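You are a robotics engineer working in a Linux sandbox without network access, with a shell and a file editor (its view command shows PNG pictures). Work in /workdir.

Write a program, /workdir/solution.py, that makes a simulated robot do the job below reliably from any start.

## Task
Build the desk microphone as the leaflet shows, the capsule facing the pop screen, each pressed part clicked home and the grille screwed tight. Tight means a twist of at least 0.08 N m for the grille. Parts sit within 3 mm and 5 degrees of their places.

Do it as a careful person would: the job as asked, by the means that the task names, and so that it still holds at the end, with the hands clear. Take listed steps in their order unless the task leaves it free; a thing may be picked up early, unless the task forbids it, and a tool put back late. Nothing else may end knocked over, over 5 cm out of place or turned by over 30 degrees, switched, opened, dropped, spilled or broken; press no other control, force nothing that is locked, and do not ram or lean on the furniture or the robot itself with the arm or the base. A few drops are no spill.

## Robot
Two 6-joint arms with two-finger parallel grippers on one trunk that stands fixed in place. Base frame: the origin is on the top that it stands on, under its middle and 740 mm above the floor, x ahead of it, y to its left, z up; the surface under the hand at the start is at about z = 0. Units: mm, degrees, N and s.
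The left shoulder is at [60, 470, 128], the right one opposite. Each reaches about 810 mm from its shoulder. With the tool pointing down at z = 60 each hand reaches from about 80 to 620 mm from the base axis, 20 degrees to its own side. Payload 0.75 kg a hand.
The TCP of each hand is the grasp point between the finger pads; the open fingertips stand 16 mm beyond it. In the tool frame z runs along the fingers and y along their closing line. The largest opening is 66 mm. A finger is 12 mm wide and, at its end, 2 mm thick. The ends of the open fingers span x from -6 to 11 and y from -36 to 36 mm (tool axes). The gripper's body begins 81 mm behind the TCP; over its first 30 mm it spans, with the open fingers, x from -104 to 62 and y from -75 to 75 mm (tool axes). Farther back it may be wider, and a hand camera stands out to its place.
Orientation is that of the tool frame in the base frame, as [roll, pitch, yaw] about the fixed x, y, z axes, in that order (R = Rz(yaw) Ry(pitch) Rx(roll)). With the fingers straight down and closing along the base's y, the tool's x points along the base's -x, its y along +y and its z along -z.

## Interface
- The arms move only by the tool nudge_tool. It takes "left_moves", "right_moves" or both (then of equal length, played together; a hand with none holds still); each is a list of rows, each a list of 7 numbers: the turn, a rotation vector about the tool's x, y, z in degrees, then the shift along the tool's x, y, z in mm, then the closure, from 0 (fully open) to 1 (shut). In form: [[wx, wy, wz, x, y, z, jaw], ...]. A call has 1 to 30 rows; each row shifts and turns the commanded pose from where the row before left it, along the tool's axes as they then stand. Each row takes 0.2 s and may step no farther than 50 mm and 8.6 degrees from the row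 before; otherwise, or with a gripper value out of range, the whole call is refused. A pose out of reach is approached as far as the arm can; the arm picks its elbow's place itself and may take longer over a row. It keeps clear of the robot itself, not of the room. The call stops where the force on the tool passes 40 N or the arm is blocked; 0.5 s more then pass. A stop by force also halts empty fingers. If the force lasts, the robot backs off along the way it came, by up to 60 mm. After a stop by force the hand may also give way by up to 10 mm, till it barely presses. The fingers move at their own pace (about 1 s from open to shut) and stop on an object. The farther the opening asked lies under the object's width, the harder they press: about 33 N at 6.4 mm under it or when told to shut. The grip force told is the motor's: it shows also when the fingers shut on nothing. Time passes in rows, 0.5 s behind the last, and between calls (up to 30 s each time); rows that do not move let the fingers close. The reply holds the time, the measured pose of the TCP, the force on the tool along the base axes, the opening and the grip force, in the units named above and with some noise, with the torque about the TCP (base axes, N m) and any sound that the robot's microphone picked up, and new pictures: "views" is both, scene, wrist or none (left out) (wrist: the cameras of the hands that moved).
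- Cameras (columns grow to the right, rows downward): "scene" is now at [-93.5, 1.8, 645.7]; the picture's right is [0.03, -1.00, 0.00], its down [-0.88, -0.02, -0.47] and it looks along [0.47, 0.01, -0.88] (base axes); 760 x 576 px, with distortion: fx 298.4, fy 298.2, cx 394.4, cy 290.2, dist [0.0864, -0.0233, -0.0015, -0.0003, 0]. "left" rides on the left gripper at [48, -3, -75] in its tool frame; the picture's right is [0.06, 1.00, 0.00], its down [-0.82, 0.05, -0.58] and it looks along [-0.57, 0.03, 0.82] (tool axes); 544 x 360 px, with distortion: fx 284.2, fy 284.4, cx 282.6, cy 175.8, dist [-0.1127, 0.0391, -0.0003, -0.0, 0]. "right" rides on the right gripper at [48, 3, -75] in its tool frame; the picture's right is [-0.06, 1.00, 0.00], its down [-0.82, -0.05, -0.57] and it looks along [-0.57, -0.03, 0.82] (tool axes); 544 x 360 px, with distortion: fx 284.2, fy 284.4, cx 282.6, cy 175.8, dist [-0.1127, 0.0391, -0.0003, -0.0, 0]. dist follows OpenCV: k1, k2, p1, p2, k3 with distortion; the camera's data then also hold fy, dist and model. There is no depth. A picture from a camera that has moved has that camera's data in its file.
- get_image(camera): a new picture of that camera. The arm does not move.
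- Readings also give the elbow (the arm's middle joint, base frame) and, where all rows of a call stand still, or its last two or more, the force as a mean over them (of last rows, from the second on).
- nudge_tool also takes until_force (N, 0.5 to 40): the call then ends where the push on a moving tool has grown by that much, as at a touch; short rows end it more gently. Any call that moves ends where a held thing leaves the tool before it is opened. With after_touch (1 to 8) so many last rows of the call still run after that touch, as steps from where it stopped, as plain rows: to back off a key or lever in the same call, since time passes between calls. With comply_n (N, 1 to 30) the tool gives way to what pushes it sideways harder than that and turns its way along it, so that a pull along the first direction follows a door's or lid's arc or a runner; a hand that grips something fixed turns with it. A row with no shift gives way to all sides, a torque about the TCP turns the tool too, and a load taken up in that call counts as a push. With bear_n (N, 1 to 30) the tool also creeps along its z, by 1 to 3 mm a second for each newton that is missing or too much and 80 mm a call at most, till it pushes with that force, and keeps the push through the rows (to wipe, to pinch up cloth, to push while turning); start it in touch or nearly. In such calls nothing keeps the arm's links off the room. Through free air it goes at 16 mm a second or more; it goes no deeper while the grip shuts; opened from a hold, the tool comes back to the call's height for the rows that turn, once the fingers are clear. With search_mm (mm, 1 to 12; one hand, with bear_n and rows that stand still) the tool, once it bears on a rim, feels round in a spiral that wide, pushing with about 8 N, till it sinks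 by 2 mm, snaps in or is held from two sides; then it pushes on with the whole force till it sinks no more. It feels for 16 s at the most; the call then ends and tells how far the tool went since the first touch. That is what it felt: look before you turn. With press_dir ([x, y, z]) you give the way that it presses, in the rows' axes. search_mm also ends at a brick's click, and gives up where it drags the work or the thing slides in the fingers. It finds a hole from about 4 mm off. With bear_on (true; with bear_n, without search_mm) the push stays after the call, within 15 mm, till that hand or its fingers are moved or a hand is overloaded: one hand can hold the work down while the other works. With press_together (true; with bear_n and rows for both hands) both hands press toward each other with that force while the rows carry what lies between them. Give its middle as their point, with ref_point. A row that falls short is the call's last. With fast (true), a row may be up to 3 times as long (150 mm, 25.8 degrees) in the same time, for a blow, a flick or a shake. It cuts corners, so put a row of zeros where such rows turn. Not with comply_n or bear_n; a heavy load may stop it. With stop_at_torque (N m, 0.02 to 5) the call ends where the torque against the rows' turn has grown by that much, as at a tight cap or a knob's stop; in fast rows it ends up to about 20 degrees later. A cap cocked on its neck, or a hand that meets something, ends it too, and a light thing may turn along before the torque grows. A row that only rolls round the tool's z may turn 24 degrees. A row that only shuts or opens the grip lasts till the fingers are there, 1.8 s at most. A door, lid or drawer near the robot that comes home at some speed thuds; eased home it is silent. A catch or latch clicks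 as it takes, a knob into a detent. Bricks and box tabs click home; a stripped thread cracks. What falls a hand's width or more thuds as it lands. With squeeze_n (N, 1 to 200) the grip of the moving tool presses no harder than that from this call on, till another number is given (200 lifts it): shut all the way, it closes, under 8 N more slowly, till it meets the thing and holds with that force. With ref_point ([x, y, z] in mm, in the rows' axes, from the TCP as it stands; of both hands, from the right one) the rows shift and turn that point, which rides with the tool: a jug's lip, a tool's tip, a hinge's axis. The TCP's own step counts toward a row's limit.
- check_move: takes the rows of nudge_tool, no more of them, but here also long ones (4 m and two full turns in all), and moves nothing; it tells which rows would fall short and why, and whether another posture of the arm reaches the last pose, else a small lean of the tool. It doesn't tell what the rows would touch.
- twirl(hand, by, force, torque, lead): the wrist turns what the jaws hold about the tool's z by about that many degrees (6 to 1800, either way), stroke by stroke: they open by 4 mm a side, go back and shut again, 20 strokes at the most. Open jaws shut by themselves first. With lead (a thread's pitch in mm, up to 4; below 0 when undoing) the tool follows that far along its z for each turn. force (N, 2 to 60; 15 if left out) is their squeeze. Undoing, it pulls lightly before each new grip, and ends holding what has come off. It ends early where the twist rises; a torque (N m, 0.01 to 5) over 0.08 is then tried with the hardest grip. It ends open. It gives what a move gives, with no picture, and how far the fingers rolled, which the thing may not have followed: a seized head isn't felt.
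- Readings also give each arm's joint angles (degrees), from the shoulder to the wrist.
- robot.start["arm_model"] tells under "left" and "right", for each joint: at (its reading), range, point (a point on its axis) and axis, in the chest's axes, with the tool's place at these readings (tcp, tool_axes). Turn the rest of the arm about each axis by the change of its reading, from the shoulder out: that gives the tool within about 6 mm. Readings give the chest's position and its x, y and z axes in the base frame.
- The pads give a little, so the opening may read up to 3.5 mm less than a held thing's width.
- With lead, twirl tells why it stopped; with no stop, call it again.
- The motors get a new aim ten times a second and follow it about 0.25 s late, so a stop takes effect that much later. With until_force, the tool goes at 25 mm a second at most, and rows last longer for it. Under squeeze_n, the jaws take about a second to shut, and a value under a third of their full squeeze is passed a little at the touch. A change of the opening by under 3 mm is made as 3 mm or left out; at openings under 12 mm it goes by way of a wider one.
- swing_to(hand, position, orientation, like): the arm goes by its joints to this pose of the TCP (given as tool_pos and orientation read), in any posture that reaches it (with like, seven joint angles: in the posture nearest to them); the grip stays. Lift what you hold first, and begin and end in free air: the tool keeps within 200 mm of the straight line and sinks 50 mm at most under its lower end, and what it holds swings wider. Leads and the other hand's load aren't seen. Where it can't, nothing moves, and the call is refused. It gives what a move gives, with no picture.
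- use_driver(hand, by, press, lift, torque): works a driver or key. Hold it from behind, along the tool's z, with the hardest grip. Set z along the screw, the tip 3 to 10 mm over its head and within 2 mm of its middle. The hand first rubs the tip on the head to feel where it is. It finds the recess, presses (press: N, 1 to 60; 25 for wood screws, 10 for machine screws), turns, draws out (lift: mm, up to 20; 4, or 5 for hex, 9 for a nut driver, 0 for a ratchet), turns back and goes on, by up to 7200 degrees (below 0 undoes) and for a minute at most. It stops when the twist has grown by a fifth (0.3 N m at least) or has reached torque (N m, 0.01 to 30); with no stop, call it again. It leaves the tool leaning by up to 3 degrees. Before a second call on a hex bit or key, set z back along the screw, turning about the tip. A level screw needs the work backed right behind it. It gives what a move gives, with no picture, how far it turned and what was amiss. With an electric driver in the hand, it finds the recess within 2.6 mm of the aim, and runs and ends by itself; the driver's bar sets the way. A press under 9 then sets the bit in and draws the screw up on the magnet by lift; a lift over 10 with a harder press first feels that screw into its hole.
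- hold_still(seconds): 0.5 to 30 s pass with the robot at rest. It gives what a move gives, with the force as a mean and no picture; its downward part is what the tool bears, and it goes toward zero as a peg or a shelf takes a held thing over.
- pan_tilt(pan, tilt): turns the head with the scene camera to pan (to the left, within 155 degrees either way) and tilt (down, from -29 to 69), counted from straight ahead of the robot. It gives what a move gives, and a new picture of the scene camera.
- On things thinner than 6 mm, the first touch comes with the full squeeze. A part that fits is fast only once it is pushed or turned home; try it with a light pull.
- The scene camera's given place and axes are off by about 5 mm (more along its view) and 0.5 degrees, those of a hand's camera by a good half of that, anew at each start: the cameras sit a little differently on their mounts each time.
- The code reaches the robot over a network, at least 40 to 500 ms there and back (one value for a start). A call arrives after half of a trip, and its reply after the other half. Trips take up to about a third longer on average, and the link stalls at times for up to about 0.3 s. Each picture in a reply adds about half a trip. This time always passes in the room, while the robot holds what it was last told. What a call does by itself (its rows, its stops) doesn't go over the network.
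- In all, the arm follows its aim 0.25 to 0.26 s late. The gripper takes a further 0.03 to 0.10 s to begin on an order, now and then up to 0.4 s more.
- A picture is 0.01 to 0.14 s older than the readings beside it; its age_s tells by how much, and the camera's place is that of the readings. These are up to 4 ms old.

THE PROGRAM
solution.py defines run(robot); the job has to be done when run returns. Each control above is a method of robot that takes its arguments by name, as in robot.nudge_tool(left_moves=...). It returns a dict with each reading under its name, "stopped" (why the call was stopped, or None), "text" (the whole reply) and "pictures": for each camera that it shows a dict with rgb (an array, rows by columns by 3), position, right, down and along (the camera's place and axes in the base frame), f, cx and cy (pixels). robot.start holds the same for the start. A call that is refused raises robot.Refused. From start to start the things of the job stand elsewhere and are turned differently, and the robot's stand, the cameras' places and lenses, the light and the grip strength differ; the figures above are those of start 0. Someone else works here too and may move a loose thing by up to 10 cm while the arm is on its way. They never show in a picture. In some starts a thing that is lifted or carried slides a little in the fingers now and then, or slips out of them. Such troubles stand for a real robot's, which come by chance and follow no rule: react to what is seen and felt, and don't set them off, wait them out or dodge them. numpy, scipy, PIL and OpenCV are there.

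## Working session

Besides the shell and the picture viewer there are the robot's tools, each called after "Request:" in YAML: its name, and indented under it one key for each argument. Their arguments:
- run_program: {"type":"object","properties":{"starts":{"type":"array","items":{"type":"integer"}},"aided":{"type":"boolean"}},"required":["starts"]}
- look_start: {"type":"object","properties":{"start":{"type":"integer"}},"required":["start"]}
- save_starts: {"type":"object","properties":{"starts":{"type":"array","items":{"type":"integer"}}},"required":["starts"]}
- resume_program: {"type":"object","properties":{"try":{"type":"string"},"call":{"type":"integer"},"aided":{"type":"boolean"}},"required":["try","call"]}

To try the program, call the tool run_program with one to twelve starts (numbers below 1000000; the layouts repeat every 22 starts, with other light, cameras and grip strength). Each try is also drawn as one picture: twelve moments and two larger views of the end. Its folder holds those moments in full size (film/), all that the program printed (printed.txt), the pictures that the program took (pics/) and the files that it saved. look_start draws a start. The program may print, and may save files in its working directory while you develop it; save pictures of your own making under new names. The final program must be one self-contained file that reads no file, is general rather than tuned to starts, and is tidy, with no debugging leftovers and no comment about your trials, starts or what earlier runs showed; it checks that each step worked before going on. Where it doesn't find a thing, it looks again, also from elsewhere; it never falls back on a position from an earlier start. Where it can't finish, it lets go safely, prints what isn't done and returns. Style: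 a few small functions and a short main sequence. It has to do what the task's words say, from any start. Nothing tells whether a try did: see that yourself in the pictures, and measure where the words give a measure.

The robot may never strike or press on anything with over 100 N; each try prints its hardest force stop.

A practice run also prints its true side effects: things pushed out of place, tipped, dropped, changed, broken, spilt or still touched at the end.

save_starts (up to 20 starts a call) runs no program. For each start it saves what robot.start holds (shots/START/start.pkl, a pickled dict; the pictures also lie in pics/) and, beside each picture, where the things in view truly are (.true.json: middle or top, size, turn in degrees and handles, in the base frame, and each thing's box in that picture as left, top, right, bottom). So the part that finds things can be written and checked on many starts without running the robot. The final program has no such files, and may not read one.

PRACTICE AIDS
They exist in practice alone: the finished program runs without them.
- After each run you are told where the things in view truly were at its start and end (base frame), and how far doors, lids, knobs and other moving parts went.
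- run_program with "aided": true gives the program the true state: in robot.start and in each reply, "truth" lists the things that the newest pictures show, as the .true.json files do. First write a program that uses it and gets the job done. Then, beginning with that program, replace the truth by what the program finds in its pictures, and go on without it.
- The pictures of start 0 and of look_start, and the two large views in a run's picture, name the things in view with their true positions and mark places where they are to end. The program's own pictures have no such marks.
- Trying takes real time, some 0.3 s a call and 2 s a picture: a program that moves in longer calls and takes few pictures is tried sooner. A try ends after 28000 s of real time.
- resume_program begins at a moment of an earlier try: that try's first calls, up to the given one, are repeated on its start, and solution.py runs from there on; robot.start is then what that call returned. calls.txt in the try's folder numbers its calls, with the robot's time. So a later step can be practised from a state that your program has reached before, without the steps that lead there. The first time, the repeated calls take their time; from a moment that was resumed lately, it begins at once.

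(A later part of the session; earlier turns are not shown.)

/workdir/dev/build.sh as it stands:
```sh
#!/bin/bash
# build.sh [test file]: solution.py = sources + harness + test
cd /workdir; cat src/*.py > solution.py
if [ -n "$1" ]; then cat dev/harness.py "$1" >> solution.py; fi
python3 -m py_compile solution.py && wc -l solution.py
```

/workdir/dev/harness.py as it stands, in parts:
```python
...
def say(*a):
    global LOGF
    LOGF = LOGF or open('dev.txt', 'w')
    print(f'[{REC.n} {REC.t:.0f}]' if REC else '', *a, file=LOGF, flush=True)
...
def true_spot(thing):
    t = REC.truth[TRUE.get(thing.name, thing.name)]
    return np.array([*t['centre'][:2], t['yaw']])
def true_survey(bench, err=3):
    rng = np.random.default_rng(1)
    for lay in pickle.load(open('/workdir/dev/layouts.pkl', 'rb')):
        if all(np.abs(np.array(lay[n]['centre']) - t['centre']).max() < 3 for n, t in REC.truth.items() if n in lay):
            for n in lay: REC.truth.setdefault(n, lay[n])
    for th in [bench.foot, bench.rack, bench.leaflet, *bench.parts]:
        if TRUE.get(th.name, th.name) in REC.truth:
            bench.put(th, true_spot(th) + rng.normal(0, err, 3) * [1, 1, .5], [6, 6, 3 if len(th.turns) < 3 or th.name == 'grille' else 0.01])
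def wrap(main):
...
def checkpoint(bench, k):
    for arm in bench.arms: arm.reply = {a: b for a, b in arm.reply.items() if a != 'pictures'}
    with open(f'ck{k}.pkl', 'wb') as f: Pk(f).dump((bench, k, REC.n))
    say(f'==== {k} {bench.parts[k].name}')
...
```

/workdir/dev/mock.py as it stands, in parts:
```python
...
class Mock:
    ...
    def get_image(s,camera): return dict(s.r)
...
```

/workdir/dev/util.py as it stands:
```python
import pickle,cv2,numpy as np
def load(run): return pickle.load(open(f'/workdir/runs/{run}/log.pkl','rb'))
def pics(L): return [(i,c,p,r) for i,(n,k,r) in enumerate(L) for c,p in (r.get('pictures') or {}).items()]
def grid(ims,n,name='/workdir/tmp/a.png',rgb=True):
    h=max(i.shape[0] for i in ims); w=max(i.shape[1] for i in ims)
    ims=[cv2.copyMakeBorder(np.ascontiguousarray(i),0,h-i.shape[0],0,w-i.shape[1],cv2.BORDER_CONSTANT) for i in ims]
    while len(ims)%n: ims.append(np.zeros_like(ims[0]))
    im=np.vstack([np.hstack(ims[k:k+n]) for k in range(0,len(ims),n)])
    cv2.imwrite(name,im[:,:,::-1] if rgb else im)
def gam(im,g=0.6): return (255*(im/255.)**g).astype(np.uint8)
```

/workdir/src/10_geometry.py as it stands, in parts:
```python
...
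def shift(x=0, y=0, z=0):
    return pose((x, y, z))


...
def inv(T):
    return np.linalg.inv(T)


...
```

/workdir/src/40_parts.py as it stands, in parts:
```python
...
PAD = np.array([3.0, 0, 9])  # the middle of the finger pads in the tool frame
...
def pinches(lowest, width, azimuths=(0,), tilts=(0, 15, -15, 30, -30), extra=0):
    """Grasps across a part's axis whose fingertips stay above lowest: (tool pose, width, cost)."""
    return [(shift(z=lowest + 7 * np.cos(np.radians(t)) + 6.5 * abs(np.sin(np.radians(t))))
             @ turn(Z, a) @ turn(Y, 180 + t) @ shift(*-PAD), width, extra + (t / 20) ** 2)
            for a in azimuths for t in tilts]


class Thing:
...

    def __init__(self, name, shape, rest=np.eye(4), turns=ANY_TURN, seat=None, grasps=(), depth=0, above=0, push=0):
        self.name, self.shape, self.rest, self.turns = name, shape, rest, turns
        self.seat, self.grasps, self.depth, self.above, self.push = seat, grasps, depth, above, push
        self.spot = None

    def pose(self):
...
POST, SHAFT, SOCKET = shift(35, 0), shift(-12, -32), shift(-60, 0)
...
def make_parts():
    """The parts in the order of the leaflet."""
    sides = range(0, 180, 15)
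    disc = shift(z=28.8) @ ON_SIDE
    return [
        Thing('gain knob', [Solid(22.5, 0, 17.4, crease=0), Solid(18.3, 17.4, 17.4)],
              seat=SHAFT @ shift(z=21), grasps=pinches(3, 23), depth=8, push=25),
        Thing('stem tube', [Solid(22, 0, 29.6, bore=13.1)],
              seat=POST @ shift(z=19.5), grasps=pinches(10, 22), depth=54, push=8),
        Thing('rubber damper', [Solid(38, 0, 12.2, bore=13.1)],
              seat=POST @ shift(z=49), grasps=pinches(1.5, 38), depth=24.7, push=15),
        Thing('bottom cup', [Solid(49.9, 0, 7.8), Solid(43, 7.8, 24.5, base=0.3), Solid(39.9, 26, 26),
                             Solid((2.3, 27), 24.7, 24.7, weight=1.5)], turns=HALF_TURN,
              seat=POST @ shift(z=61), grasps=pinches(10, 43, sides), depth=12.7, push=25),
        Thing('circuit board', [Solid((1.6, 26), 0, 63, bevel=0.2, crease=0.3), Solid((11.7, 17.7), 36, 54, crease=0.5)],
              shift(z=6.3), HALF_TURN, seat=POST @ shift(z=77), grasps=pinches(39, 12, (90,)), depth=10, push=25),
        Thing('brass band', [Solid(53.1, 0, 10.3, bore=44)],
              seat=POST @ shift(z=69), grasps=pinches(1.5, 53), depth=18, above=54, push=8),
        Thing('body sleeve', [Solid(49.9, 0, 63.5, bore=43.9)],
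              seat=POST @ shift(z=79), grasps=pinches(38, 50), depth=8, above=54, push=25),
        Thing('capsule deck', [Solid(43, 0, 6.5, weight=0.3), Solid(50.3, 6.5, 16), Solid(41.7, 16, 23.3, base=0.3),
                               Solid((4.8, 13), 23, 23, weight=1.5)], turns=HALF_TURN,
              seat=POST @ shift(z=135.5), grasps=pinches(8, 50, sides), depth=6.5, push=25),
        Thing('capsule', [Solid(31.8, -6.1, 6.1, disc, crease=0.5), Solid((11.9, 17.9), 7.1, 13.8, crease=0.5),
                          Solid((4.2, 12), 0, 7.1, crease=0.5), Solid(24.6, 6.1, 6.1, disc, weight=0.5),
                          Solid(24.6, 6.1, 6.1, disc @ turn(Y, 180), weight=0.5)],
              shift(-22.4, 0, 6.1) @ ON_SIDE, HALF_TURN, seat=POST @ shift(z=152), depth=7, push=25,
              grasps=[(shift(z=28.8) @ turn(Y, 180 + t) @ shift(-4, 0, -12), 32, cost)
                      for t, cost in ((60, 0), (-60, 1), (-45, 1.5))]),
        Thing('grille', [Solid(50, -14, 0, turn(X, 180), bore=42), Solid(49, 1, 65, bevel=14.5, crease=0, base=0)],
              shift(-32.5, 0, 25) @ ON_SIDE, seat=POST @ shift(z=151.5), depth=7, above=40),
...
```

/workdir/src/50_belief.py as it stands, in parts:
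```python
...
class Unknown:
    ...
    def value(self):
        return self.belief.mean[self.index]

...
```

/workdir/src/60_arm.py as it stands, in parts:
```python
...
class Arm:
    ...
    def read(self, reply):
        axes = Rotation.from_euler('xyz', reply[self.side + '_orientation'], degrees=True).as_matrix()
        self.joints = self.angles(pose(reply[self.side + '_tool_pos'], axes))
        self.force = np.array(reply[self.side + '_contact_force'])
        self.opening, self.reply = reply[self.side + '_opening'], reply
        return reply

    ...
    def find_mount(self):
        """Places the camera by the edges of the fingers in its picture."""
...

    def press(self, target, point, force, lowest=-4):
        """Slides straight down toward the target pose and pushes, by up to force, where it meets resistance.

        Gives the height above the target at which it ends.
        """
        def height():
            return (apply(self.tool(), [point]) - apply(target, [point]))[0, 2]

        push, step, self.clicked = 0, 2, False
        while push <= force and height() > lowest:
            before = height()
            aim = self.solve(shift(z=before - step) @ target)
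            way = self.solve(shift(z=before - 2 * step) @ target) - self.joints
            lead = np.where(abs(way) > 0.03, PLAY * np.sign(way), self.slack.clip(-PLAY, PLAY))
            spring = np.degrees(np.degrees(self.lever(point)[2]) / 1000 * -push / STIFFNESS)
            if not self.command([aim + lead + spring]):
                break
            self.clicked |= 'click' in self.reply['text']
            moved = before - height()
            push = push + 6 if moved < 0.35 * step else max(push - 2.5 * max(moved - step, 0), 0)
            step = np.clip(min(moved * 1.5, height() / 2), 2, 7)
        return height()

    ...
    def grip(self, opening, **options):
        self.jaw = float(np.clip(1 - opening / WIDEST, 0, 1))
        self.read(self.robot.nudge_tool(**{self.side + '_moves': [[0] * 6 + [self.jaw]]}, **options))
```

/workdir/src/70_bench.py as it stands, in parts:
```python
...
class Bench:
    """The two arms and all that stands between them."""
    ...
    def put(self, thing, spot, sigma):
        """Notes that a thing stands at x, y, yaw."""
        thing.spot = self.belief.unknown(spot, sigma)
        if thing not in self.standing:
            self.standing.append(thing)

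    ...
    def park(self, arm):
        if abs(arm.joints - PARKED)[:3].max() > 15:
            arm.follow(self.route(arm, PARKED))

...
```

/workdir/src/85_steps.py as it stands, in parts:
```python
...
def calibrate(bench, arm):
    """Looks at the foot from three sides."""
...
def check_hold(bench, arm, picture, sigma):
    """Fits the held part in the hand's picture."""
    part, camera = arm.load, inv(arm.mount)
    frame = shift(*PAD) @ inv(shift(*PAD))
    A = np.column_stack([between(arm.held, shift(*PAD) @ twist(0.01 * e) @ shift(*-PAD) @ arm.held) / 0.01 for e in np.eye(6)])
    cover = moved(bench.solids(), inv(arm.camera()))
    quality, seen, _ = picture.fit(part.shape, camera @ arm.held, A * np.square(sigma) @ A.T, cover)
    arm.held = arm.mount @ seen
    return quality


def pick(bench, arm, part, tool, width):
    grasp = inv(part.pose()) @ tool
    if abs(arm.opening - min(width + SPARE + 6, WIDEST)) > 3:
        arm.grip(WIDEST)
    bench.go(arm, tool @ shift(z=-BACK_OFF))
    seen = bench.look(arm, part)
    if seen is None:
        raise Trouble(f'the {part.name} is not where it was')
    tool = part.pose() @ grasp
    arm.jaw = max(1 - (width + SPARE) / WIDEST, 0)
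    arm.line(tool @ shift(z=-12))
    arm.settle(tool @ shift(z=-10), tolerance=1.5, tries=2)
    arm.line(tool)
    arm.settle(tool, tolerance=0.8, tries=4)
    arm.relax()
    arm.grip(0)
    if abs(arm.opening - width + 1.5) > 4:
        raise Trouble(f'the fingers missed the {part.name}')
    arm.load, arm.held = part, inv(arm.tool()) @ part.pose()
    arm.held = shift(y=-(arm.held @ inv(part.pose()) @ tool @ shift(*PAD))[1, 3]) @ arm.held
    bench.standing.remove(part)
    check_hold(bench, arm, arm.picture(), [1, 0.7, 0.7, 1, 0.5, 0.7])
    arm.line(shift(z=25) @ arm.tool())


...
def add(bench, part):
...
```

View /workdir/start0/pics/000_scene.png

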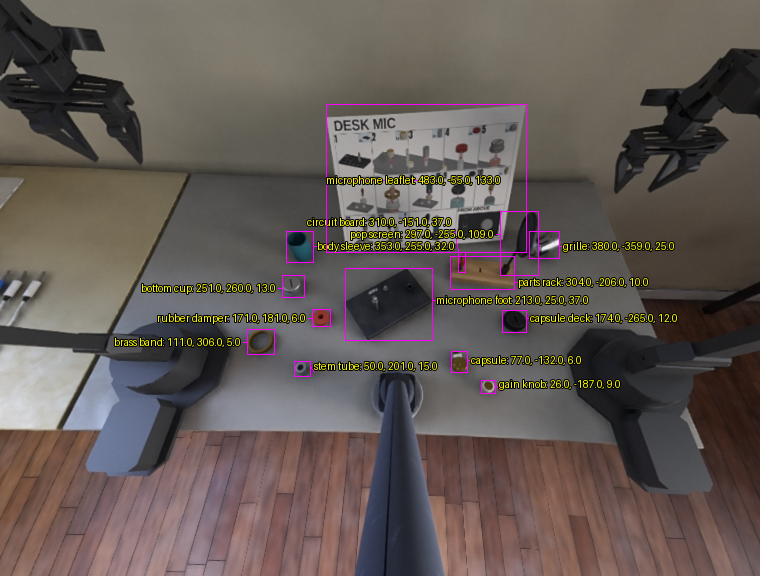

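```bash
cd /workdir; for d in runs/002_start1 runs/004_start2 runs/005_start2 runs/006_start2 runs/007_start2; do echo $d; ls $d/pics | grep png | head -40 | tr '\n' ' '; echo; done; cat dev/mock.py; cat tmp/mockfix.py
```

```text
runs/002_start1
000_left.png 000_right.png 000_scene.png 
runs/004_start2
000_left.png 000_right.png 000_scene.png 002_left.png 003_left.png 005_left.png 006_left.png 007_left.png 009_left.png 011_right.png 013_right.png 014_right.png 
runs/005_start2
000_left.png 000_right.png 000_scene.png 002_left.png 003_left.png 005_left.png 006_left.png 007_left.png 010_right.png 011_right.png 012_right.png 013_right.png 015_right.png 
runs/006_start2
000_left.png 000_right.png 000_scene.png 003_left.png 007_left.png 011_left.png 015_left.png 018_left.png 022_left.png 026_left.png 030_left.png 033_left.png 037_left.png 041_left.png 045_left.png 050_right.png 054_right.png 058_right.png 061_right.png 065_right.png 069_right.png 073_right.png 076_right.png 080_right.png 084_right.png 088_right.png 092_right.png 
runs/007_start2
000_left.png 000_right.png 000_scene.png 008_left.png 009_left.png 011_left.png 012_left.png 014_left.png 015_left.png 017_left.png 018_left.png 020_left.png 021_left.png 022_left.png 024_left.png 025_left.png 026_left.png 027_left.png 029_left.png 034_right.png 035_right.png 037_right.png 038_right.png 039_right.png 041_right.png 042_right.png 043_right.png 045_right.png 046_right.png 048_right.png 049_right.png 050_right.png 051_right.png 053_right.png 054_right.png 062_scene.png 063_scene.png 064_scene.png 
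import sys,os,pickle,glob,json,numpy as np
from scipy.spatial.transform import Rotation as R
class Mock:
    class Refused(Exception): pass
    def __init__(s,n):
        s.start=pickle.load(open(f'/workdir/shots/{n}/start.pkl','rb'))
        s.start['truth']=json.load(open(glob.glob(f'/workdir/shots/{n}/pics/*scene.true.json')[0]))['things']
        s.r=dict(s.start); s.r['stopped']=None; s.r['text']=''
    def nudge_tool(s,left_moves=None,right_moves=None,**k):
        for side,rows in (('left',left_moves),('right',right_moves)):
            if not rows: continue
            assert len(rows)<=30
            p=np.array(s.r[side+'_tool_pos'],float); A=R.from_euler('xyz',s.r[side+'_orientation'],degrees=True)
            for r in rows:
                assert np.linalg.norm(r[:3])<=8.6 and np.linalg.norm(r[3:6])<=50,r
                p=p+A.apply(r[3:6]); A=A*R.from_rotvec(r[:3],degrees=True)
            s.r[side+'_tool_pos']=list(p); s.r[side+'_orientation']=list(A.as_euler('xyz',degrees=True)); s.r[side+'_opening']=66*(1-r[6]); s.r['time']+=.2*len(rows)+.7
        return dict(s.r)
    def check_move(s,**k): return {'text':'every row is in reach'}
    def get_image(s,camera): return dict(s.r)
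if __name__=='__main__':
    os.makedirs('/workdir/tmp/mock',exist_ok=True); os.chdir('/workdir/tmp/mock')
    g={}; exec(compile(open('/workdir/solution.py').read(),'/workdir/solution.py','exec'),g); g['run'](Mock(int(sys.argv[1])))
Picture.refine=lambda s,shape,T,prior,cov,*a,**k:(0.7,prior,cov*.5)
Picture.slide=lambda s,shape,T,*a:(1,T)
_g=Arm.grip
def grip(s,o,**k):
    _g(s,o if o>0 else WID[0],**k)
Arm.grip=grip; WID=[0]
traced(G,'pick',None,lambda b,a,p,t,w:WID.__setitem__(0,w))
```

```bash
cd /workdir; python3 - <<'E'
import sys; sys.path.insert(0,'dev')
from util import *
import glob
fs=['runs/004_start2/pics/%s.png'%n for n in '005_left 006_left 007_left 013_right'.split()]+['runs/005_start2/pics/%s.png'%n for n in '005_left 006_left 007_left 012_right 013_right'.split()]
grid([cv2.imread(f) for f in fs],3,rgb=False)
E
```

```text
(no output)
```

View /workdir/tmp/a.png

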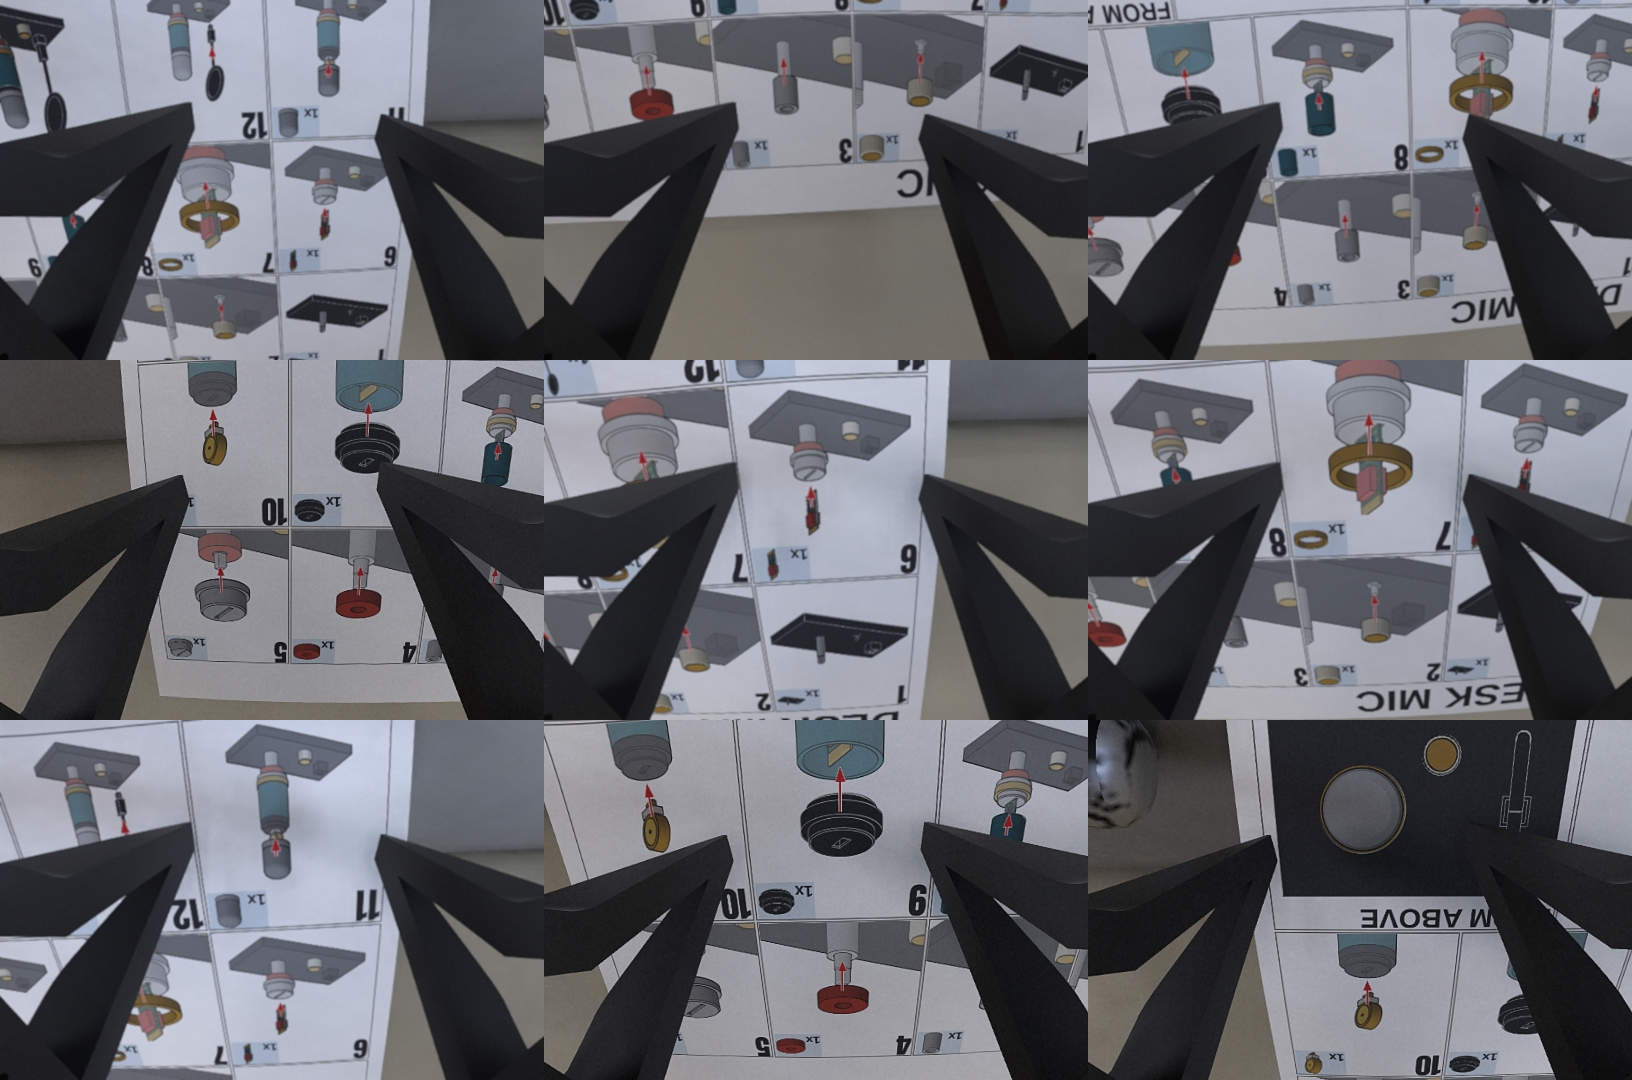

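```bash
cd /workdir; python3 - <<'E'
import re
def sub(f,a,b):
    s=open(f).read(); assert a in s,(f,a); open(f,'w').write(s.replace(a,b))
sub('src/60_arm.py',"'click' in self.reply['text']","'snap' in self.reply.get('heard', '')")
sub('src/85_steps.py',"    frame = shift(*PAD) @ inv(shift(*PAD))\n","")
sub('src/85_steps.py',"    arm.grip(0)\n    if abs(arm.opening - width + 1.5) > 4:","    arm.grip(0, squeeze_n=part.squeeze)\n    if abs(arm.opening - width + 1.5) > 4:")
sub('src/40_parts.py',"above=0, push=0):","above=0, push=0, squeeze=200):")
sub('src/40_parts.py',"        self.spot = None\n","        self.spot, self.squeeze = None, squeeze\n")
sub('src/40_parts.py',"depth=24.7, push=15)","depth=26, push=15, squeeze=11)")
sub('src/40_parts.py',"shift(z=19.5), grasps=pinches(10, 22), depth=54","shift(z=18), grasps=pinches(10, 22), depth=56")
sub('src/40_parts.py',"seat=POST @ shift(z=49)","seat=POST @ shift(z=47.5)")
sub('src/40_parts.py',"seat=POST @ shift(z=61)","seat=POST @ shift(z=59.5)")
sub('src/40_parts.py',"seat=POST @ shift(z=77)","seat=POST @ shift(z=75.5)")
sub('src/40_parts.py',"seat=POST @ shift(z=69)","seat=POST @ shift(z=67.5)")
sub('src/40_parts.py',"seat=POST @ shift(z=79)","seat=POST @ shift(z=77.5)")
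sub('src/40_parts.py',"shift(z=135.5)","shift(z=134)")
sub('src/60_arm.py',"lowest=-4","lowest=-12")
E
cat > dev/t3.py <<'E'
def main(robot):
    b = Bench(robot); true_survey(b)
    for arm in b.arms: arm.find_mount()
    for arm in b.arms: calibrate(b, arm)
    for k, part in enumerate(b.parts[:8]):
        checkpoint(b, k)
        for attempt in range(3):
            try: add(b, part); break
            except Trouble as t:
                say('TROUBLE', t)
                if 'not where' not in str(t): raise
                for a in b.arms: b.park(a)
                robot.get_image(camera='scene')
                for th in b.standing:
                    if th.name in robot.truth and np.linalg.norm(true_spot(th)[:2]-th.spot.value[:2])>12: b.put(th, true_spot(th), [6,6,3 if len(th.turns)<3 else .01])
        say('TRUTH', robot.truth[part.name], robot.truth['microphone foot'])
    checkpoint(b, 8)
run = wrap(main)
E
dev/build.sh dev/t3.py
```

```text
1105 solution.py
```

Request:
run_program:
  starts: [1,9,2,0]
  aided: true

```text
start 1: the program ran to its end; ended at 234 s after 192 calls; force stops 0; side effects: none; picture: runs/015_start1/film.png
truly, at the start (base frame, mm): microphone foot middle [212.0, 55.0, 37.0], turned 43.0 degrees; stem tube middle [298.0, 278.0, 15.0], turned 143.0 degrees; rubber damper middle [135.0, 333.0, 6.0], turned 132.0 degrees; brass band middle [194.0, 214.0, 5.0], turned 45.0 degrees; body sleeve middle [4.0, 144.0, 32.0], turned 9.0 degrees; gain knob middle [-8.0, -228.0, 9.0], turned -128.0 degrees; bottom cup middle [106.0, 224.0, 13.0], turned 67.0 degrees; circuit board middle [320.0, -236.0, 37.0], turned -114.0 degrees; capsule deck middle [340.0, -131.0, 12.0], turned -20.0 degrees; capsule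 middle [66.0, -120.0, 6.0], turned -60.0 degrees; grille middle [162.0, -178.0, 25.0], turned 78.0 degrees; pop screen middle [279.0, -332.0, 109.0], turned -114.0 degrees; parts rack middle [299.0, -287.0, 10.0], turned -114.0 degrees
truly, at the end (base frame, mm): microphone foot middle [212.0, 55.0, 37.0], turned 43.0 degrees; stem tube middle [238.0, 79.0, 33.0], turned 119.0 degrees; rubber damper middle [237.0, 79.0, 53.0], turned 163.0 degrees; brass band middle [194.0, 214.0, 5.0], turned 45.0 degrees; body sleeve middle [4.0, 144.0, 32.0], turned 9.0 degrees; gain knob middle [225.0, 23.0, 29.0], turned -168.0 degrees; bottom cup middle [120.0, 76.0, 24.0], turned 134.0 degrees; circuit board middle [320.0, -236.0, 37.0], turned -114.0 degrees; capsule deck middle [340.0, -131.0, 12.0], turned -20.0 degrees; capsule middle [66.0, -120.0, 6.0], turned -60.0 degrees; grille middle [162.0, -178.0, 25.0], turned 78.0 degrees; pop screen middle [279.0, -332.0, 109.0], turned -114.0 degrees; microphone leaflet middle [506.0, 80.0, 133.0], turned -91.0 degrees; parts rack middle [299.0, -287.0, 10.0], turned -114.0 degrees
line 944, in fit_on
    bench.go(arm, shift(z=part.depth + part.above + 18) @ target())
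    ~~~~~~~~^^^^^^^^^^^^^^^^^^^^^^^^^^^^^^^^^^^^^^^^^^^^^^^^^^^^^^^
  File "solution.py", line 785, in go
    arm.follow(self.route(arm, arm.solve(target), margin))
    ~~~~~~~~~~^^^^^^^^^^^^^^^^^^^^^^^^^^^^^^^^^^^^^^^^^^^^
  File "solution.py", line 638, in follow
    raise Trouble(f'the {self.side} arm was stopped: {self.reply["stopped"] or "out of reach"}')
<run_path>.Trouble: the left arm was stopped: stopped in row 9 (left hand): the held thing left the tool; the commanded pose is now the measured one

calls 192 time 234.0 cpu 12

start 9: the program ran to its end; ended at 549 s after 437 calls; force stops 0; side effects: none; picture: runs/015_start9/film.png
truly, at the start (base frame, mm): microphone foot middle [148.0, -9.0, 37.0], turned -104.0 degrees; stem tube middle [174.0, 266.0, 15.0], turned 155.0 degrees; rubber damper middle [17.0, 184.0, 6.0], turned -120.0 degrees; brass band middle [279.0, 126.0, 5.0], turned 126.0 degrees; body sleeve middle [307.0, -19.0, 32.0], turned -59.0 degrees; gain knob middle [-13.0, -124.0, 9.0], turned -104.0 degrees; bottom cup middle [193.0, 137.0, 13.0], turned -79.0 degrees; circuit board middle [213.0, -267.0, 37.0], turned -105.0 degrees; capsule deck middle [80.0, -283.0, 12.0], turned 160.0 degrees; capsule middle [338.0, -231.0, 6.0], turned 16.0 degrees; grille middle [220.0, -173.0, 25.0], turned 80.0 degrees; pop screen middle [185.0, -368.0, 109.0], turned -105.0 degrees; microphone leaflet middle [473.0, 43.0, 133.0], turned -91.0 degrees; parts rack middle [199.0, -320.0, 10.0], turned -105.0 degrees
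truly, at the end (base frame, mm): microphone foot middle [148.0, -9.0, 37.0], turned -104.0 degrees; brass band middle [140.0, -43.0, 73.0], turned 107.0 degrees; body sleeve middle [140.0, -44.0, 110.0], turned -73.0 degrees; gain knob middle [120.0, 10.0, 29.0], turned -149.0 degrees; bottom cup middle [140.0, -43.0, 73.0], turned -103.0 degrees; circuit board middle [140.0, -43.0, 109.0], turned -104.0 degrees; capsule deck middle [140.0, -43.0, 147.0], turned 78.0 degrees; capsule middle [338.0, -231.0, 6.0], turned 16.0 degrees; grille middle [220.0, -173.0, 25.0], turned 80.0 degrees; pop screen middle [185.0, -368.0, 109.0], turned -105.0 degrees; parts rack middle [199.0, -320.0, 10.0], turned -105.0 degrees; microphone leaflet middle [473.0, 43.0, 133.0], turned -91.0 degrees
calls 437 time 548.9 cpu 28

start 2: the program ran to its end; ended at 532 s after 417 calls; force stops 0; side effects: none; picture: runs/015_start2/film.png
truly, at the start (base frame, mm): microphone foot middle [223.0, -43.0, 37.0], turned -64.0 degrees; stem tube middle [130.0, 208.0, 15.0], turned -135.0 degrees; rubber damper middle [66.0, 215.0, 6.0], turned 34.0 degrees; brass band middle [148.0, 142.0, 5.0], turned 110.0 degrees; body sleeve middle [240.0, 150.0, 32.0], turned 99.0 degrees; gain knob middle [91.0, -71.0, 9.0], turned 125.0 degrees; bottom cup middle [83.0, 338.0, 13.0], turned 100.0 degrees; circuit board middle [191.0, -277.0, 37.0], turned -59.0 degrees; capsule deck middle [77.0, -172.0, 12.0], turned 61.0 degrees; capsule middle [202.0, -203.0, 6.0], turned 142.0 degrees; grille middle [420.0, -271.0, 25.0], turned 66.0 degrees; pop screen middle [245.0, -368.0, 109.0], turned -59.0 degrees; microphone leaflet middle [510.0, 9.0, 133.0], turned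 -91.0 degrees; parts rack middle [219.0, -325.0, 10.0], turned -59.0 degrees
truly, at the end (base frame, mm): microphone foot middle [223.0, -43.0, 37.0], turned -64.0 degrees; stem tube middle [239.0, -75.0, 33.0], turned -139.0 degrees; brass band middle [238.0, -75.0, 73.0], turned 102.0 degrees; body sleeve middle [239.0, -75.0, 110.0], turned 101.0 degrees; gain knob middle [189.0, -47.0, 29.0], turned 100.0 degrees; circuit board middle [239.0, -75.0, 109.0], turned -64.0 degrees; capsule deck middle [239.0, -75.0, 147.0], turned 116.0 degrees; capsule middle [202.0, -203.0, 6.0], turned 142.0 degrees; grille middle [420.0, -271.0, 25.0], turned 66.0 degrees; pop screen middle [245.0, -368.0, 109.0], turned -60.0 degrees; microphone leaflet middle [510.0, 9.0, 133.0], turned -91.0 degrees; parts rack middle [219.0, -325.0, 10.0], turned -60.0 degrees
calls 417 time 532.0 cpu 29

start 0: the program ran to its end; ended at 510 s after 422 calls; force stops 0; side effects: none; picture: runs/015_start0/film.png
truly, at the start (base frame, mm): microphone foot middle [213.0, 25.0, 37.0], turned 124.0 degrees; stem tube middle [50.0, 201.0, 15.0], turned 50.0 degrees; rubber damper middle [171.0, 181.0, 6.0], turned -154.0 degrees; brass band middle [111.0, 306.0, 5.0], turned 46.0 degrees; body sleeve middle [353.0, 255.0, 32.0], turned 2.0 degrees; gain knob middle [26.0, -187.0, 9.0], turned 173.0 degrees; bottom cup middle [251.0, 260.0, 13.0], turned 110.0 degrees; circuit board middle [310.0, -151.0, 37.0], turned -97.0 degrees; capsule deck middle [174.0, -265.0, 12.0], turned 108.0 degrees; capsule middle [77.0, -132.0, 6.0], turned -169.0 degrees; grille middle [380.0, -359.0, 25.0], turned 118.0 degrees; pop screen middle [297.0, -255.0, 109.0],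 turned -97.0 degrees; parts rack middle [304.0, -206.0, 10.0], turned -97.0 degrees; microphone leaflet middle [483.0, -55.0, 133.0], turned -83.0 degrees
truly, at the end (base frame, mm): microphone foot middle [213.0, 25.0, 37.0], turned 124.0 degrees; brass band middle [194.0, 54.0, 73.0], turned 49.0 degrees; body sleeve middle [194.0, 53.0, 110.0], turned -39.0 degrees; gain knob middle [247.0, 33.0, 29.0], turned 153.0 degrees; bottom cup middle [194.0, 54.0, 73.0], turned 124.0 degrees; circuit board middle [194.0, 54.0, 109.0], turned -56.0 degrees; capsule deck middle [194.0, 54.0, 147.0], turned 124.0 degrees; capsule middle [77.0, -132.0, 6.0], turned -169.0 degrees; grille middle [380.0, -359.0, 25.0], turned 118.0 degrees; pop screen middle [297.0, -256.0, 109.0], turned -97.0 degrees; microphone leaflet middle [483.0, -55.0, 133.0], turned -83.0 degrees; parts rack middle [303.0, -206.0, 10.0], turned -97.0 degrees
calls 422 time 509.7 cpu 28
```

```bash
cd /workdir; tail -32 runs/015_start1/dev.txt | cut -c1-220 | grep -v '^  '; grep -h TRUTH runs/015_start{9,2,0}/dev.txt | sed "s/'name': //; s/{'name.*//" | cut -c1-200
```

```text
[173 212]     grip 52.1 -> 52.1 0.1
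[175 214]     grip 66 -> 65.9 0.1
[176 215]   fit32 look foot q=0.61 d [ 0.07  0.02 -0.07 -0.21  0.   -0.02] prior [0.2 0.2 0.2 0.4 0.5 0.5] 0.1s
[176 215] TRUTH {'name': 'rubber damper', 'centre': [237.0, 79.0, 53.0], 'size': [38.0, 38.0, 12.0], 'yaw': 163.0, 'tilt': 0, 'foot_top_z': [47.0, 59.0]} {'name': 'microphone foot', 'centre': [212.0, 55.0, 37.0], 'size':
[176 215] ==== 3 bottom cup
[179 219]   fit33 look bottom cup q=0.58 d [-0.01  0.01 -0.32 -0.65 -6.08  0.2 ] prior [0.2 0.2 3.  6.1 6.2 0.6] 0.4s
[181 219]   plan 193 (np.float64(0.3), 'left', 'tilt', np.float64(0.0), np.float64(0.0), array([ 79.,  -4., 137.,  -4.,  48.,  12.]), array([ 66.,  20.,  92.,  -4.,  70., -25.]))
[184 222]   fit34 look bottom cup q=0.54 d [-0.01  0.06  0.11  0.6   0.06  0.12] prior [0.2 0.2 1.5 0.5 0.5 0.5] 0.3s
[188 228]     grip 0 -> 42.4 29.9
[189 229]   fit35 check_hold bottom cup q=0.59 d [-0.06 -0.14  0.02  0.21  0.14  0.57] prior [0.9 0.9 0.7 0.8 0.8 0.7] 0.3s
[192 234]       stopped in row 9 (left hand): the held thing left the tool; the commanded pose is now the measured one
[192 234] TROUBLE the left arm was stopped: stopped in row 9 (left hand): the held thing left the tool; the commanded pose is now the measured one
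[192 234] Traceback (most recent call last):
<run_path>.Trouble: the left arm was stopped: stopped in row 9 (left hand): the held thing left the tool; the commanded pose is now the measured one

[70 109] TRUTH {'gain knob', 'centre': [120.0, 10.0, 29.0], 'size': [23.0, 23.0, 17.0], 'yaw': -149.0, 'tilt': 0, 'foot_top_z': [20.0, 37.0]} 
[129 180] TRUTH {'stem tube', 'centre': [140.0, -44.0, 33.0], 'size': [22.0, 22.0, 29.0], 'yaw': 137.0, 'tilt': 0, 'foot_top_z': [18.0, 47.0]} 
[180 239] TRUTH {'rubber damper', 'centre': [140.0, -43.0, 53.0], 'size': [38.0, 38.0, 12.0], 'yaw': -102.0, 'tilt': 0, 'foot_top_z': [47.0, 59.0]} 
[226 291] TRUTH {'bottom cup', 'centre': [140.0, -43.0, 73.0], 'size': [50.0, 50.0, 26.0], 'yaw': -103.0, 'tilt': 0, 'foot_top_z': [60.0, 86.0]} 
[281 359] TRUTH {'circuit board', 'centre': [140.0, -43.0, 109.0], 'size': [12.0, 26.0, 62.0], 'yaw': -104.0, 'tilt': 0, 'foot_top_z': [78.0, 141.0]} 
[323 414] TRUTH {'brass band', 'centre': [140.0, -43.0, 73.0], 'size': [53.0, 53.0, 10.0], 'yaw': 107.0, 'tilt': 0, 'foot_top_z': [68.0, 78.0]} 
[389 485] TRUTH {'body sleeve', 'centre': [140.0, -43.0, 110.0], 'size': [50.0, 50.0, 63.0], 'yaw': -73.0, 'tilt': 0, 'foot_top_z': [78.0, 141.0]} 
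[437 549] TRUTH {'capsule deck', 'centre': [140.0, -43.0, 147.0], 'size': [50.0, 50.0, 24.0], 'yaw': 78.0, 'tilt': 0, 'foot_top_z': [135.0, 159.0]} 
[77 103] TRUTH {'gain knob', 'centre': [189.0, -47.0, 29.0], 'size': [23.0, 23.0, 17.0], 'yaw': 100.0, 'tilt': 0, 'foot_top_z': [20.0, 37.0]} 
[138 177] TRUTH {'stem tube', 'centre': [239.0, -75.0, 33.0], 'size': [22.0, 22.0, 29.0], 'yaw': -139.0, 'tilt': 0, 'foot_top_z': [18.0, 47.0]} 
[187 234] TRUTH {'rubber damper', 'centre': [239.0, -75.0, 53.0], 'size': [38.0, 38.0, 12.0], 'yaw': 26.0, 'tilt': 0, 'foot_top_z': [47.0, 59.0]} 
[234 294] TRUTH {'bottom cup', 'centre': [239.0, -75.0, 73.0], 'size': [50.0, 50.0, 26.0], 'yaw': -64.0, 'tilt': 0, 'foot_top_z': [60.0, 86.0]} 
[275 349] TRUTH {'circuit board', 'centre': [239.0, -75.0, 111.0], 'size': [12.0, 26.0, 62.0], 'yaw': -64.0, 'tilt': 0, 'foot_top_z': [79.0, 142.0]} 
[320 408] TRUTH {'brass band', 'centre': [238.0, -75.0, 73.0], 'size': [53.0, 53.0, 10.0], 'yaw': 102.0, 'tilt': 0, 'foot_top_z': [68.0, 78.0]} 
[365 463] TRUTH {'body sleeve', 'centre': [238.0, -75.0, 110.0], 'size': [50.0, 50.0, 63.0], 'yaw': 101.0, 'tilt': 0, 'foot_top_z': [78.0, 141.0]} 
[417 532] TRUTH {'capsule deck', 'centre': [239.0, -75.0, 147.0], 'size': [50.0, 50.0, 24.0], 'yaw': 116.0, 'tilt': 0, 'foot_top_z': [135.0, 159.0]} 
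[67 93] TRUTH {'gain knob', 'centre': [247.0, 33.0, 29.0], 'size': [23.0, 23.0, 17.0], 'yaw': 153.0, 'tilt': 0, 'foot_top_z': [20.0, 37.0]} 
[133 173] TRUTH {'stem tube', 'centre': [193.0, 54.0, 33.0], 'size': [22.0, 22.0, 29.0], 'yaw': 64.0, 'tilt': 0, 'foot_top_z': [18.0, 47.0]} 
[195 238] TRUTH {'rubber damper', 'centre': [193.0, 54.0, 53.0], 'size': [38.0, 38.0, 12.0], 'yaw': -160.0, 'tilt': 0, 'foot_top_z': [47.0, 59.0]} 
[235 282] TRUTH {'bottom cup', 'centre': [194.0, 54.0, 73.0], 'size': [50.0, 50.0, 26.0], 'yaw': 124.0, 'tilt': 0, 'foot_top_z': [60.0, 86.0]} 
[284 340] TRUTH {'circuit board', 'centre': [194.0, 54.0, 109.0], 'size': [12.0, 26.0, 62.0], 'yaw': -56.0, 'tilt': 0, 'foot_top_z': [78.0, 141.0]} 
[326 394] TRUTH {'brass band', 'centre': [194.0, 54.0, 73.0], 'size': [53.0, 53.0, 10.0], 'yaw': 49.0, 'tilt': 0, 'foot_top_z': [68.0, 78.0]} 
[374 450] TRUTH {'body sleeve', 'centre': [194.0, 53.0, 110.0], 'size': [50.0, 50.0, 63.0], 'yaw': -39.0, 'tilt': 0, 'foot_top_z': [78.0, 141.0]} 
[422 510] TRUTH {'capsule deck', 'centre': [194.0, 54.0, 147.0], 'size': [50.0, 50.0, 24.0], 'yaw': 124.0, 'tilt': 0, 'foot_top_z': [135.0, 159.0]} 
```

View /workdir/runs/015_start1/film.png

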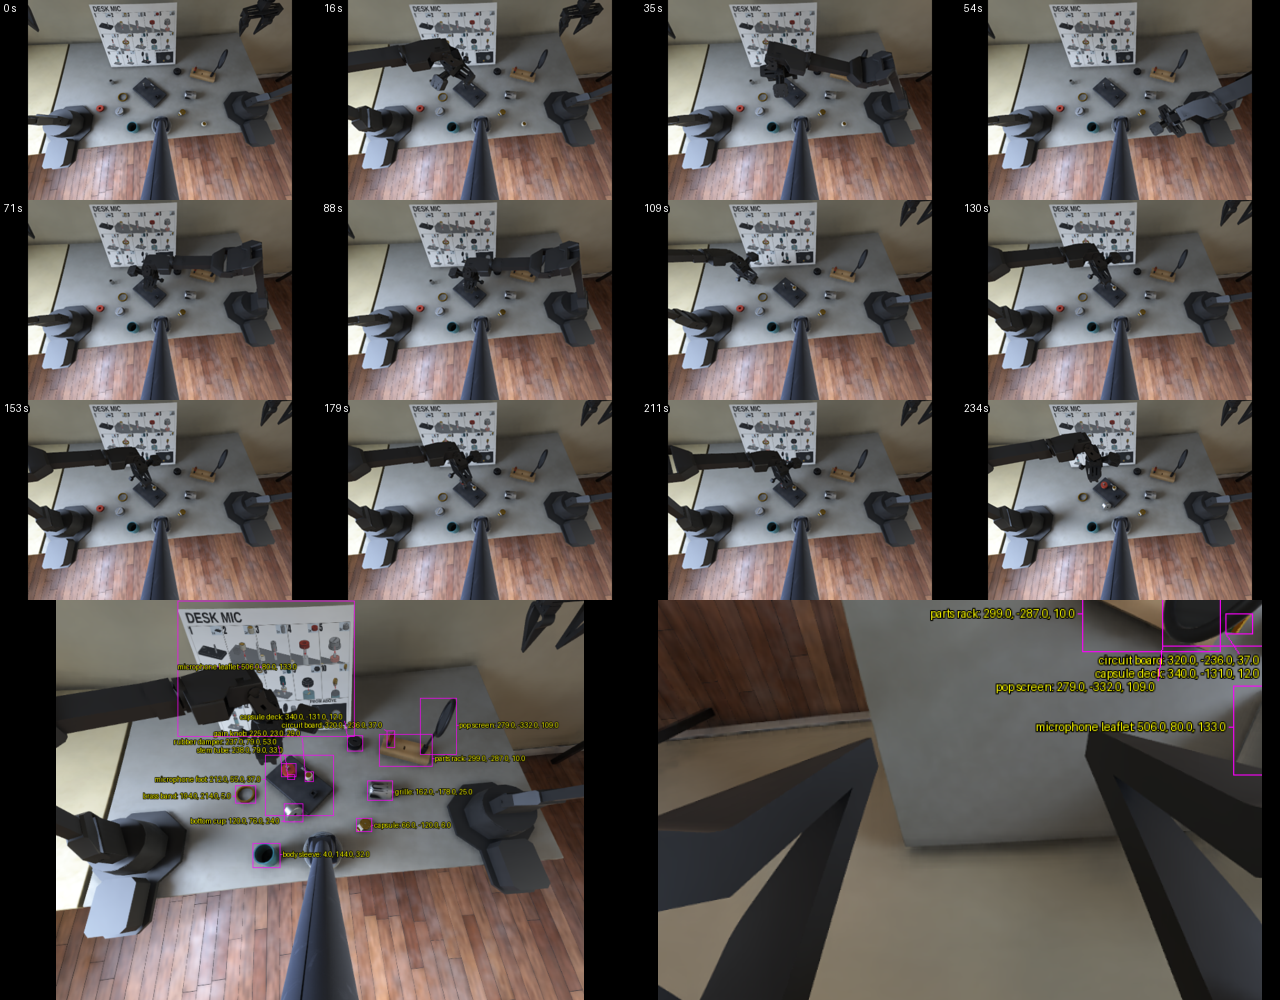

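```bash
cd /workdir; cat > dev/presses.py <<'E'
import sys,re,glob
for d in sorted(glob.glob(f'/workdir/runs/{sys.argv[1]}*')):
    print(d); out=[]
    for l in open(d+'/dev.txt'):
        m=re.search(r'==== \d+ (.*)',l)
        if m: print(' '.join(out)); out=[m[1][:10].ljust(10)]
        m=re.search(r'press off \[(.*?)\].*F \[(.*?)\]',l)
        if m:
            o=[float(x) for x in m[1].split()]; F=[float(x) for x in m[2].split()]
            if F[2]>4 or 'snap' in l: out.append(f'{o[2]:.1f}/{F[2]:.0f}'+('*' if 'snap' in l else ''))
        m=re.search(r'grip 0 -> (\S+)',l)
        if m: out.append('op'+m[1])
        if 'TROUBLE' in l: out.append(l.strip()[-40:])
    print(' '.join(out))
E
python3 dev/presses.py 015; for s in 9 2 0; do grep -E 'check_hold|look foot' runs/015_start$s/dev.txt | awk '{printf "%s%s ", ($4=="look"?"F":substr($6,1,3)), ($4=="look"?substr($6,4):substr($7,4))} END {print ""}'; done
```

```text
/workdir/runs/015_start0

gain knob  op21.7 -0.9/10 -1.2/16 -1.1/14 -2.1/17* -2.2/23 -3.3/22 -4.1/23 -5.1/23 -5.6/27
stem tube  ROUBLE the stem tube is not where it was op20.5 -0.5/8 -0.5/14 -0.6/17
rubber dam op36.1 -0.6/8 -0.7/13 -1.8/14 -2.2/14
bottom cup op42.5 2.8/11 2.6/16 2.5/19 0.3/20* 0.0/24 -0.1/30
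circuit bo op10.8 4.4/6 4.4/8 3.5/21* 3.3/19 3.4/23
brass band op51.6 0.8/12 0.7/17
body sleev op48.8 9.1/6 8.9/8 8.6/12 1.4/10 1.3/13 1.2/16 1.1/17 -0.2/22 -0.8/18 -1.0/20
capsule de op48.4 2.4/5 2.2/9 2.3/14 2.2/17 1.4/20* 1.4/23
capsule   
/workdir/runs/015_start1

gain knob  op22.1 0.1/8 -0.2/16 -0.9/15* -1.2/17 -1.6/25 -2.1/24
stem tube  op21.0 0.4/6 0.4/10 0.2/13
rubber dam op35.3 0.1/8 -0.1/17 -0.1/20
bottom cup op42.4 e commanded pose is now the measured one
/workdir/runs/015_start2

gain knob  op22.1 0.7/8 0.6/10 -0.5/16* -0.6/18 -0.7/21 -0.7/21
stem tube  op20.4 0.3/5 0.3/6
rubber dam op36.0 -0.6/14 -0.7/17
bottom cup op42.2 3.1/6 3.0/10 2.9/14 2.7/15 2.7/14 1.6/19* 1.3/24
circuit bo op10.9 9.5/8 9.3/16 9.3/15 9.2/21 9.1/27 9.1/35
brass band op51.3 0.4/13 0.4/5
body sleev op48.6 1.1/7 1.0/11 0.8/16 0.7/21 0.4/18
capsule de op48.3 2.3/8 2.2/12 2.1/16 2.0/18 1.0/25* 1.0/23 1.0/30
capsule   
/workdir/runs/015_start9

gain knob  op22.0 7.2/8 0.8/9 0.5/15 -0.6/18* -0.6/19 -1.5/22 -1.5/21
stem tube  op20.5 1.2/8 1.1/11 0.8/16
rubber dam op35.2 -0.3/15 -0.3/14
bottom cup op42.1 3.0/12 2.8/14 2.9/10 2.9/16 0.1/20* -0.4/23
circuit bo op10.9 3.1/4 3.0/12 3.0/16 2.2/20* 2.2/18 2.2/27 2.2/29
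brass band op51.6 1.3/10 1.3/7 1.3/15
body sleev op49.1 1.6/4 1.5/12 1.3/15 1.3/17 1.2/15 -3.0/19 -4.2/18 -4.3/18 -7.4/18 -9.3/19 -12.1/18
capsule de op48.4 2.2/10 2.3/4 2.2/10 1.9/19 0.8/28* 0.8/28
capsule   
F.71 F.64 F.62 F.61 F.55 F.66 kno.60 kno.58 F.84 kno.62 F.86 kno.63 F.71 tub.69 tub.74 F.75 tub.75 F.66 tub.75 F.52 dam.59 dam.61 F.78 dam.62 F.80 dam.79 F.61 cup.56 cup.66 F.84 cup.68 F.88 cup.67 F.54 boa.63 boa.60 F.59 boa.65 F.61 boa.67 F.56 ban.81 ban.83 F.59 ban.76 F.47 ban.68 F.49 sle.81 sle.86 F.54 sle.85 F.47 sle.30 F.54 dec.54 dec.52 F.67 dec.51 F.66 dec.52 F.53 
F.61 F.60 F.57 F.66 F.67 F.70 kno.62 kno.58 F.46 kno.57 F.42 kno.61 F.57 tub.61 tub.73 F.57 tub.74 F.67 tub.79 F.45 dam.54 dam.61 F.43 dam.64 F.41 dam.78 F.48 cup.68 cup.72 F.63 cup.70 F.69 cup.70 F.58 boa.52 boa.61 F.60 boa.54 F.60 boa.63 F.57 ban.67 ban.67 F.55 ban.75 F.46 ban.73 F.48 sle.76 sle.73 F.67 sle.75 F.41 sle.84 F.55 dec.59 dec.57 F.58 dec.60 F.63 dec.54 F.46 
F.65 F.67 F.62 F.58 F.59 F.57 kno.39 kno.40 F.66 kno.43 F.71 kno.37 F.77 tub.31 tub.40 F.57 tub.43 F.53 tub.00 F.53 dam.62 dam.63 F.53 dam.64 F.57 dam.77 F.64 cup.54 cup.65 F.67 cup.65 F.59 cup.66 F.49 boa.59 boa.56 F.59 boa.62 F.61 boa.70 F.60 ban.70 ban.74 F.49 ban.70 F.40 ban.63 F.46 sle.79 sle.78 F.53 sle.83 F.48 sle.86 F.45 dec.47 dec.55 F.52 dec.56 F.55 dec.48 F.41 
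```

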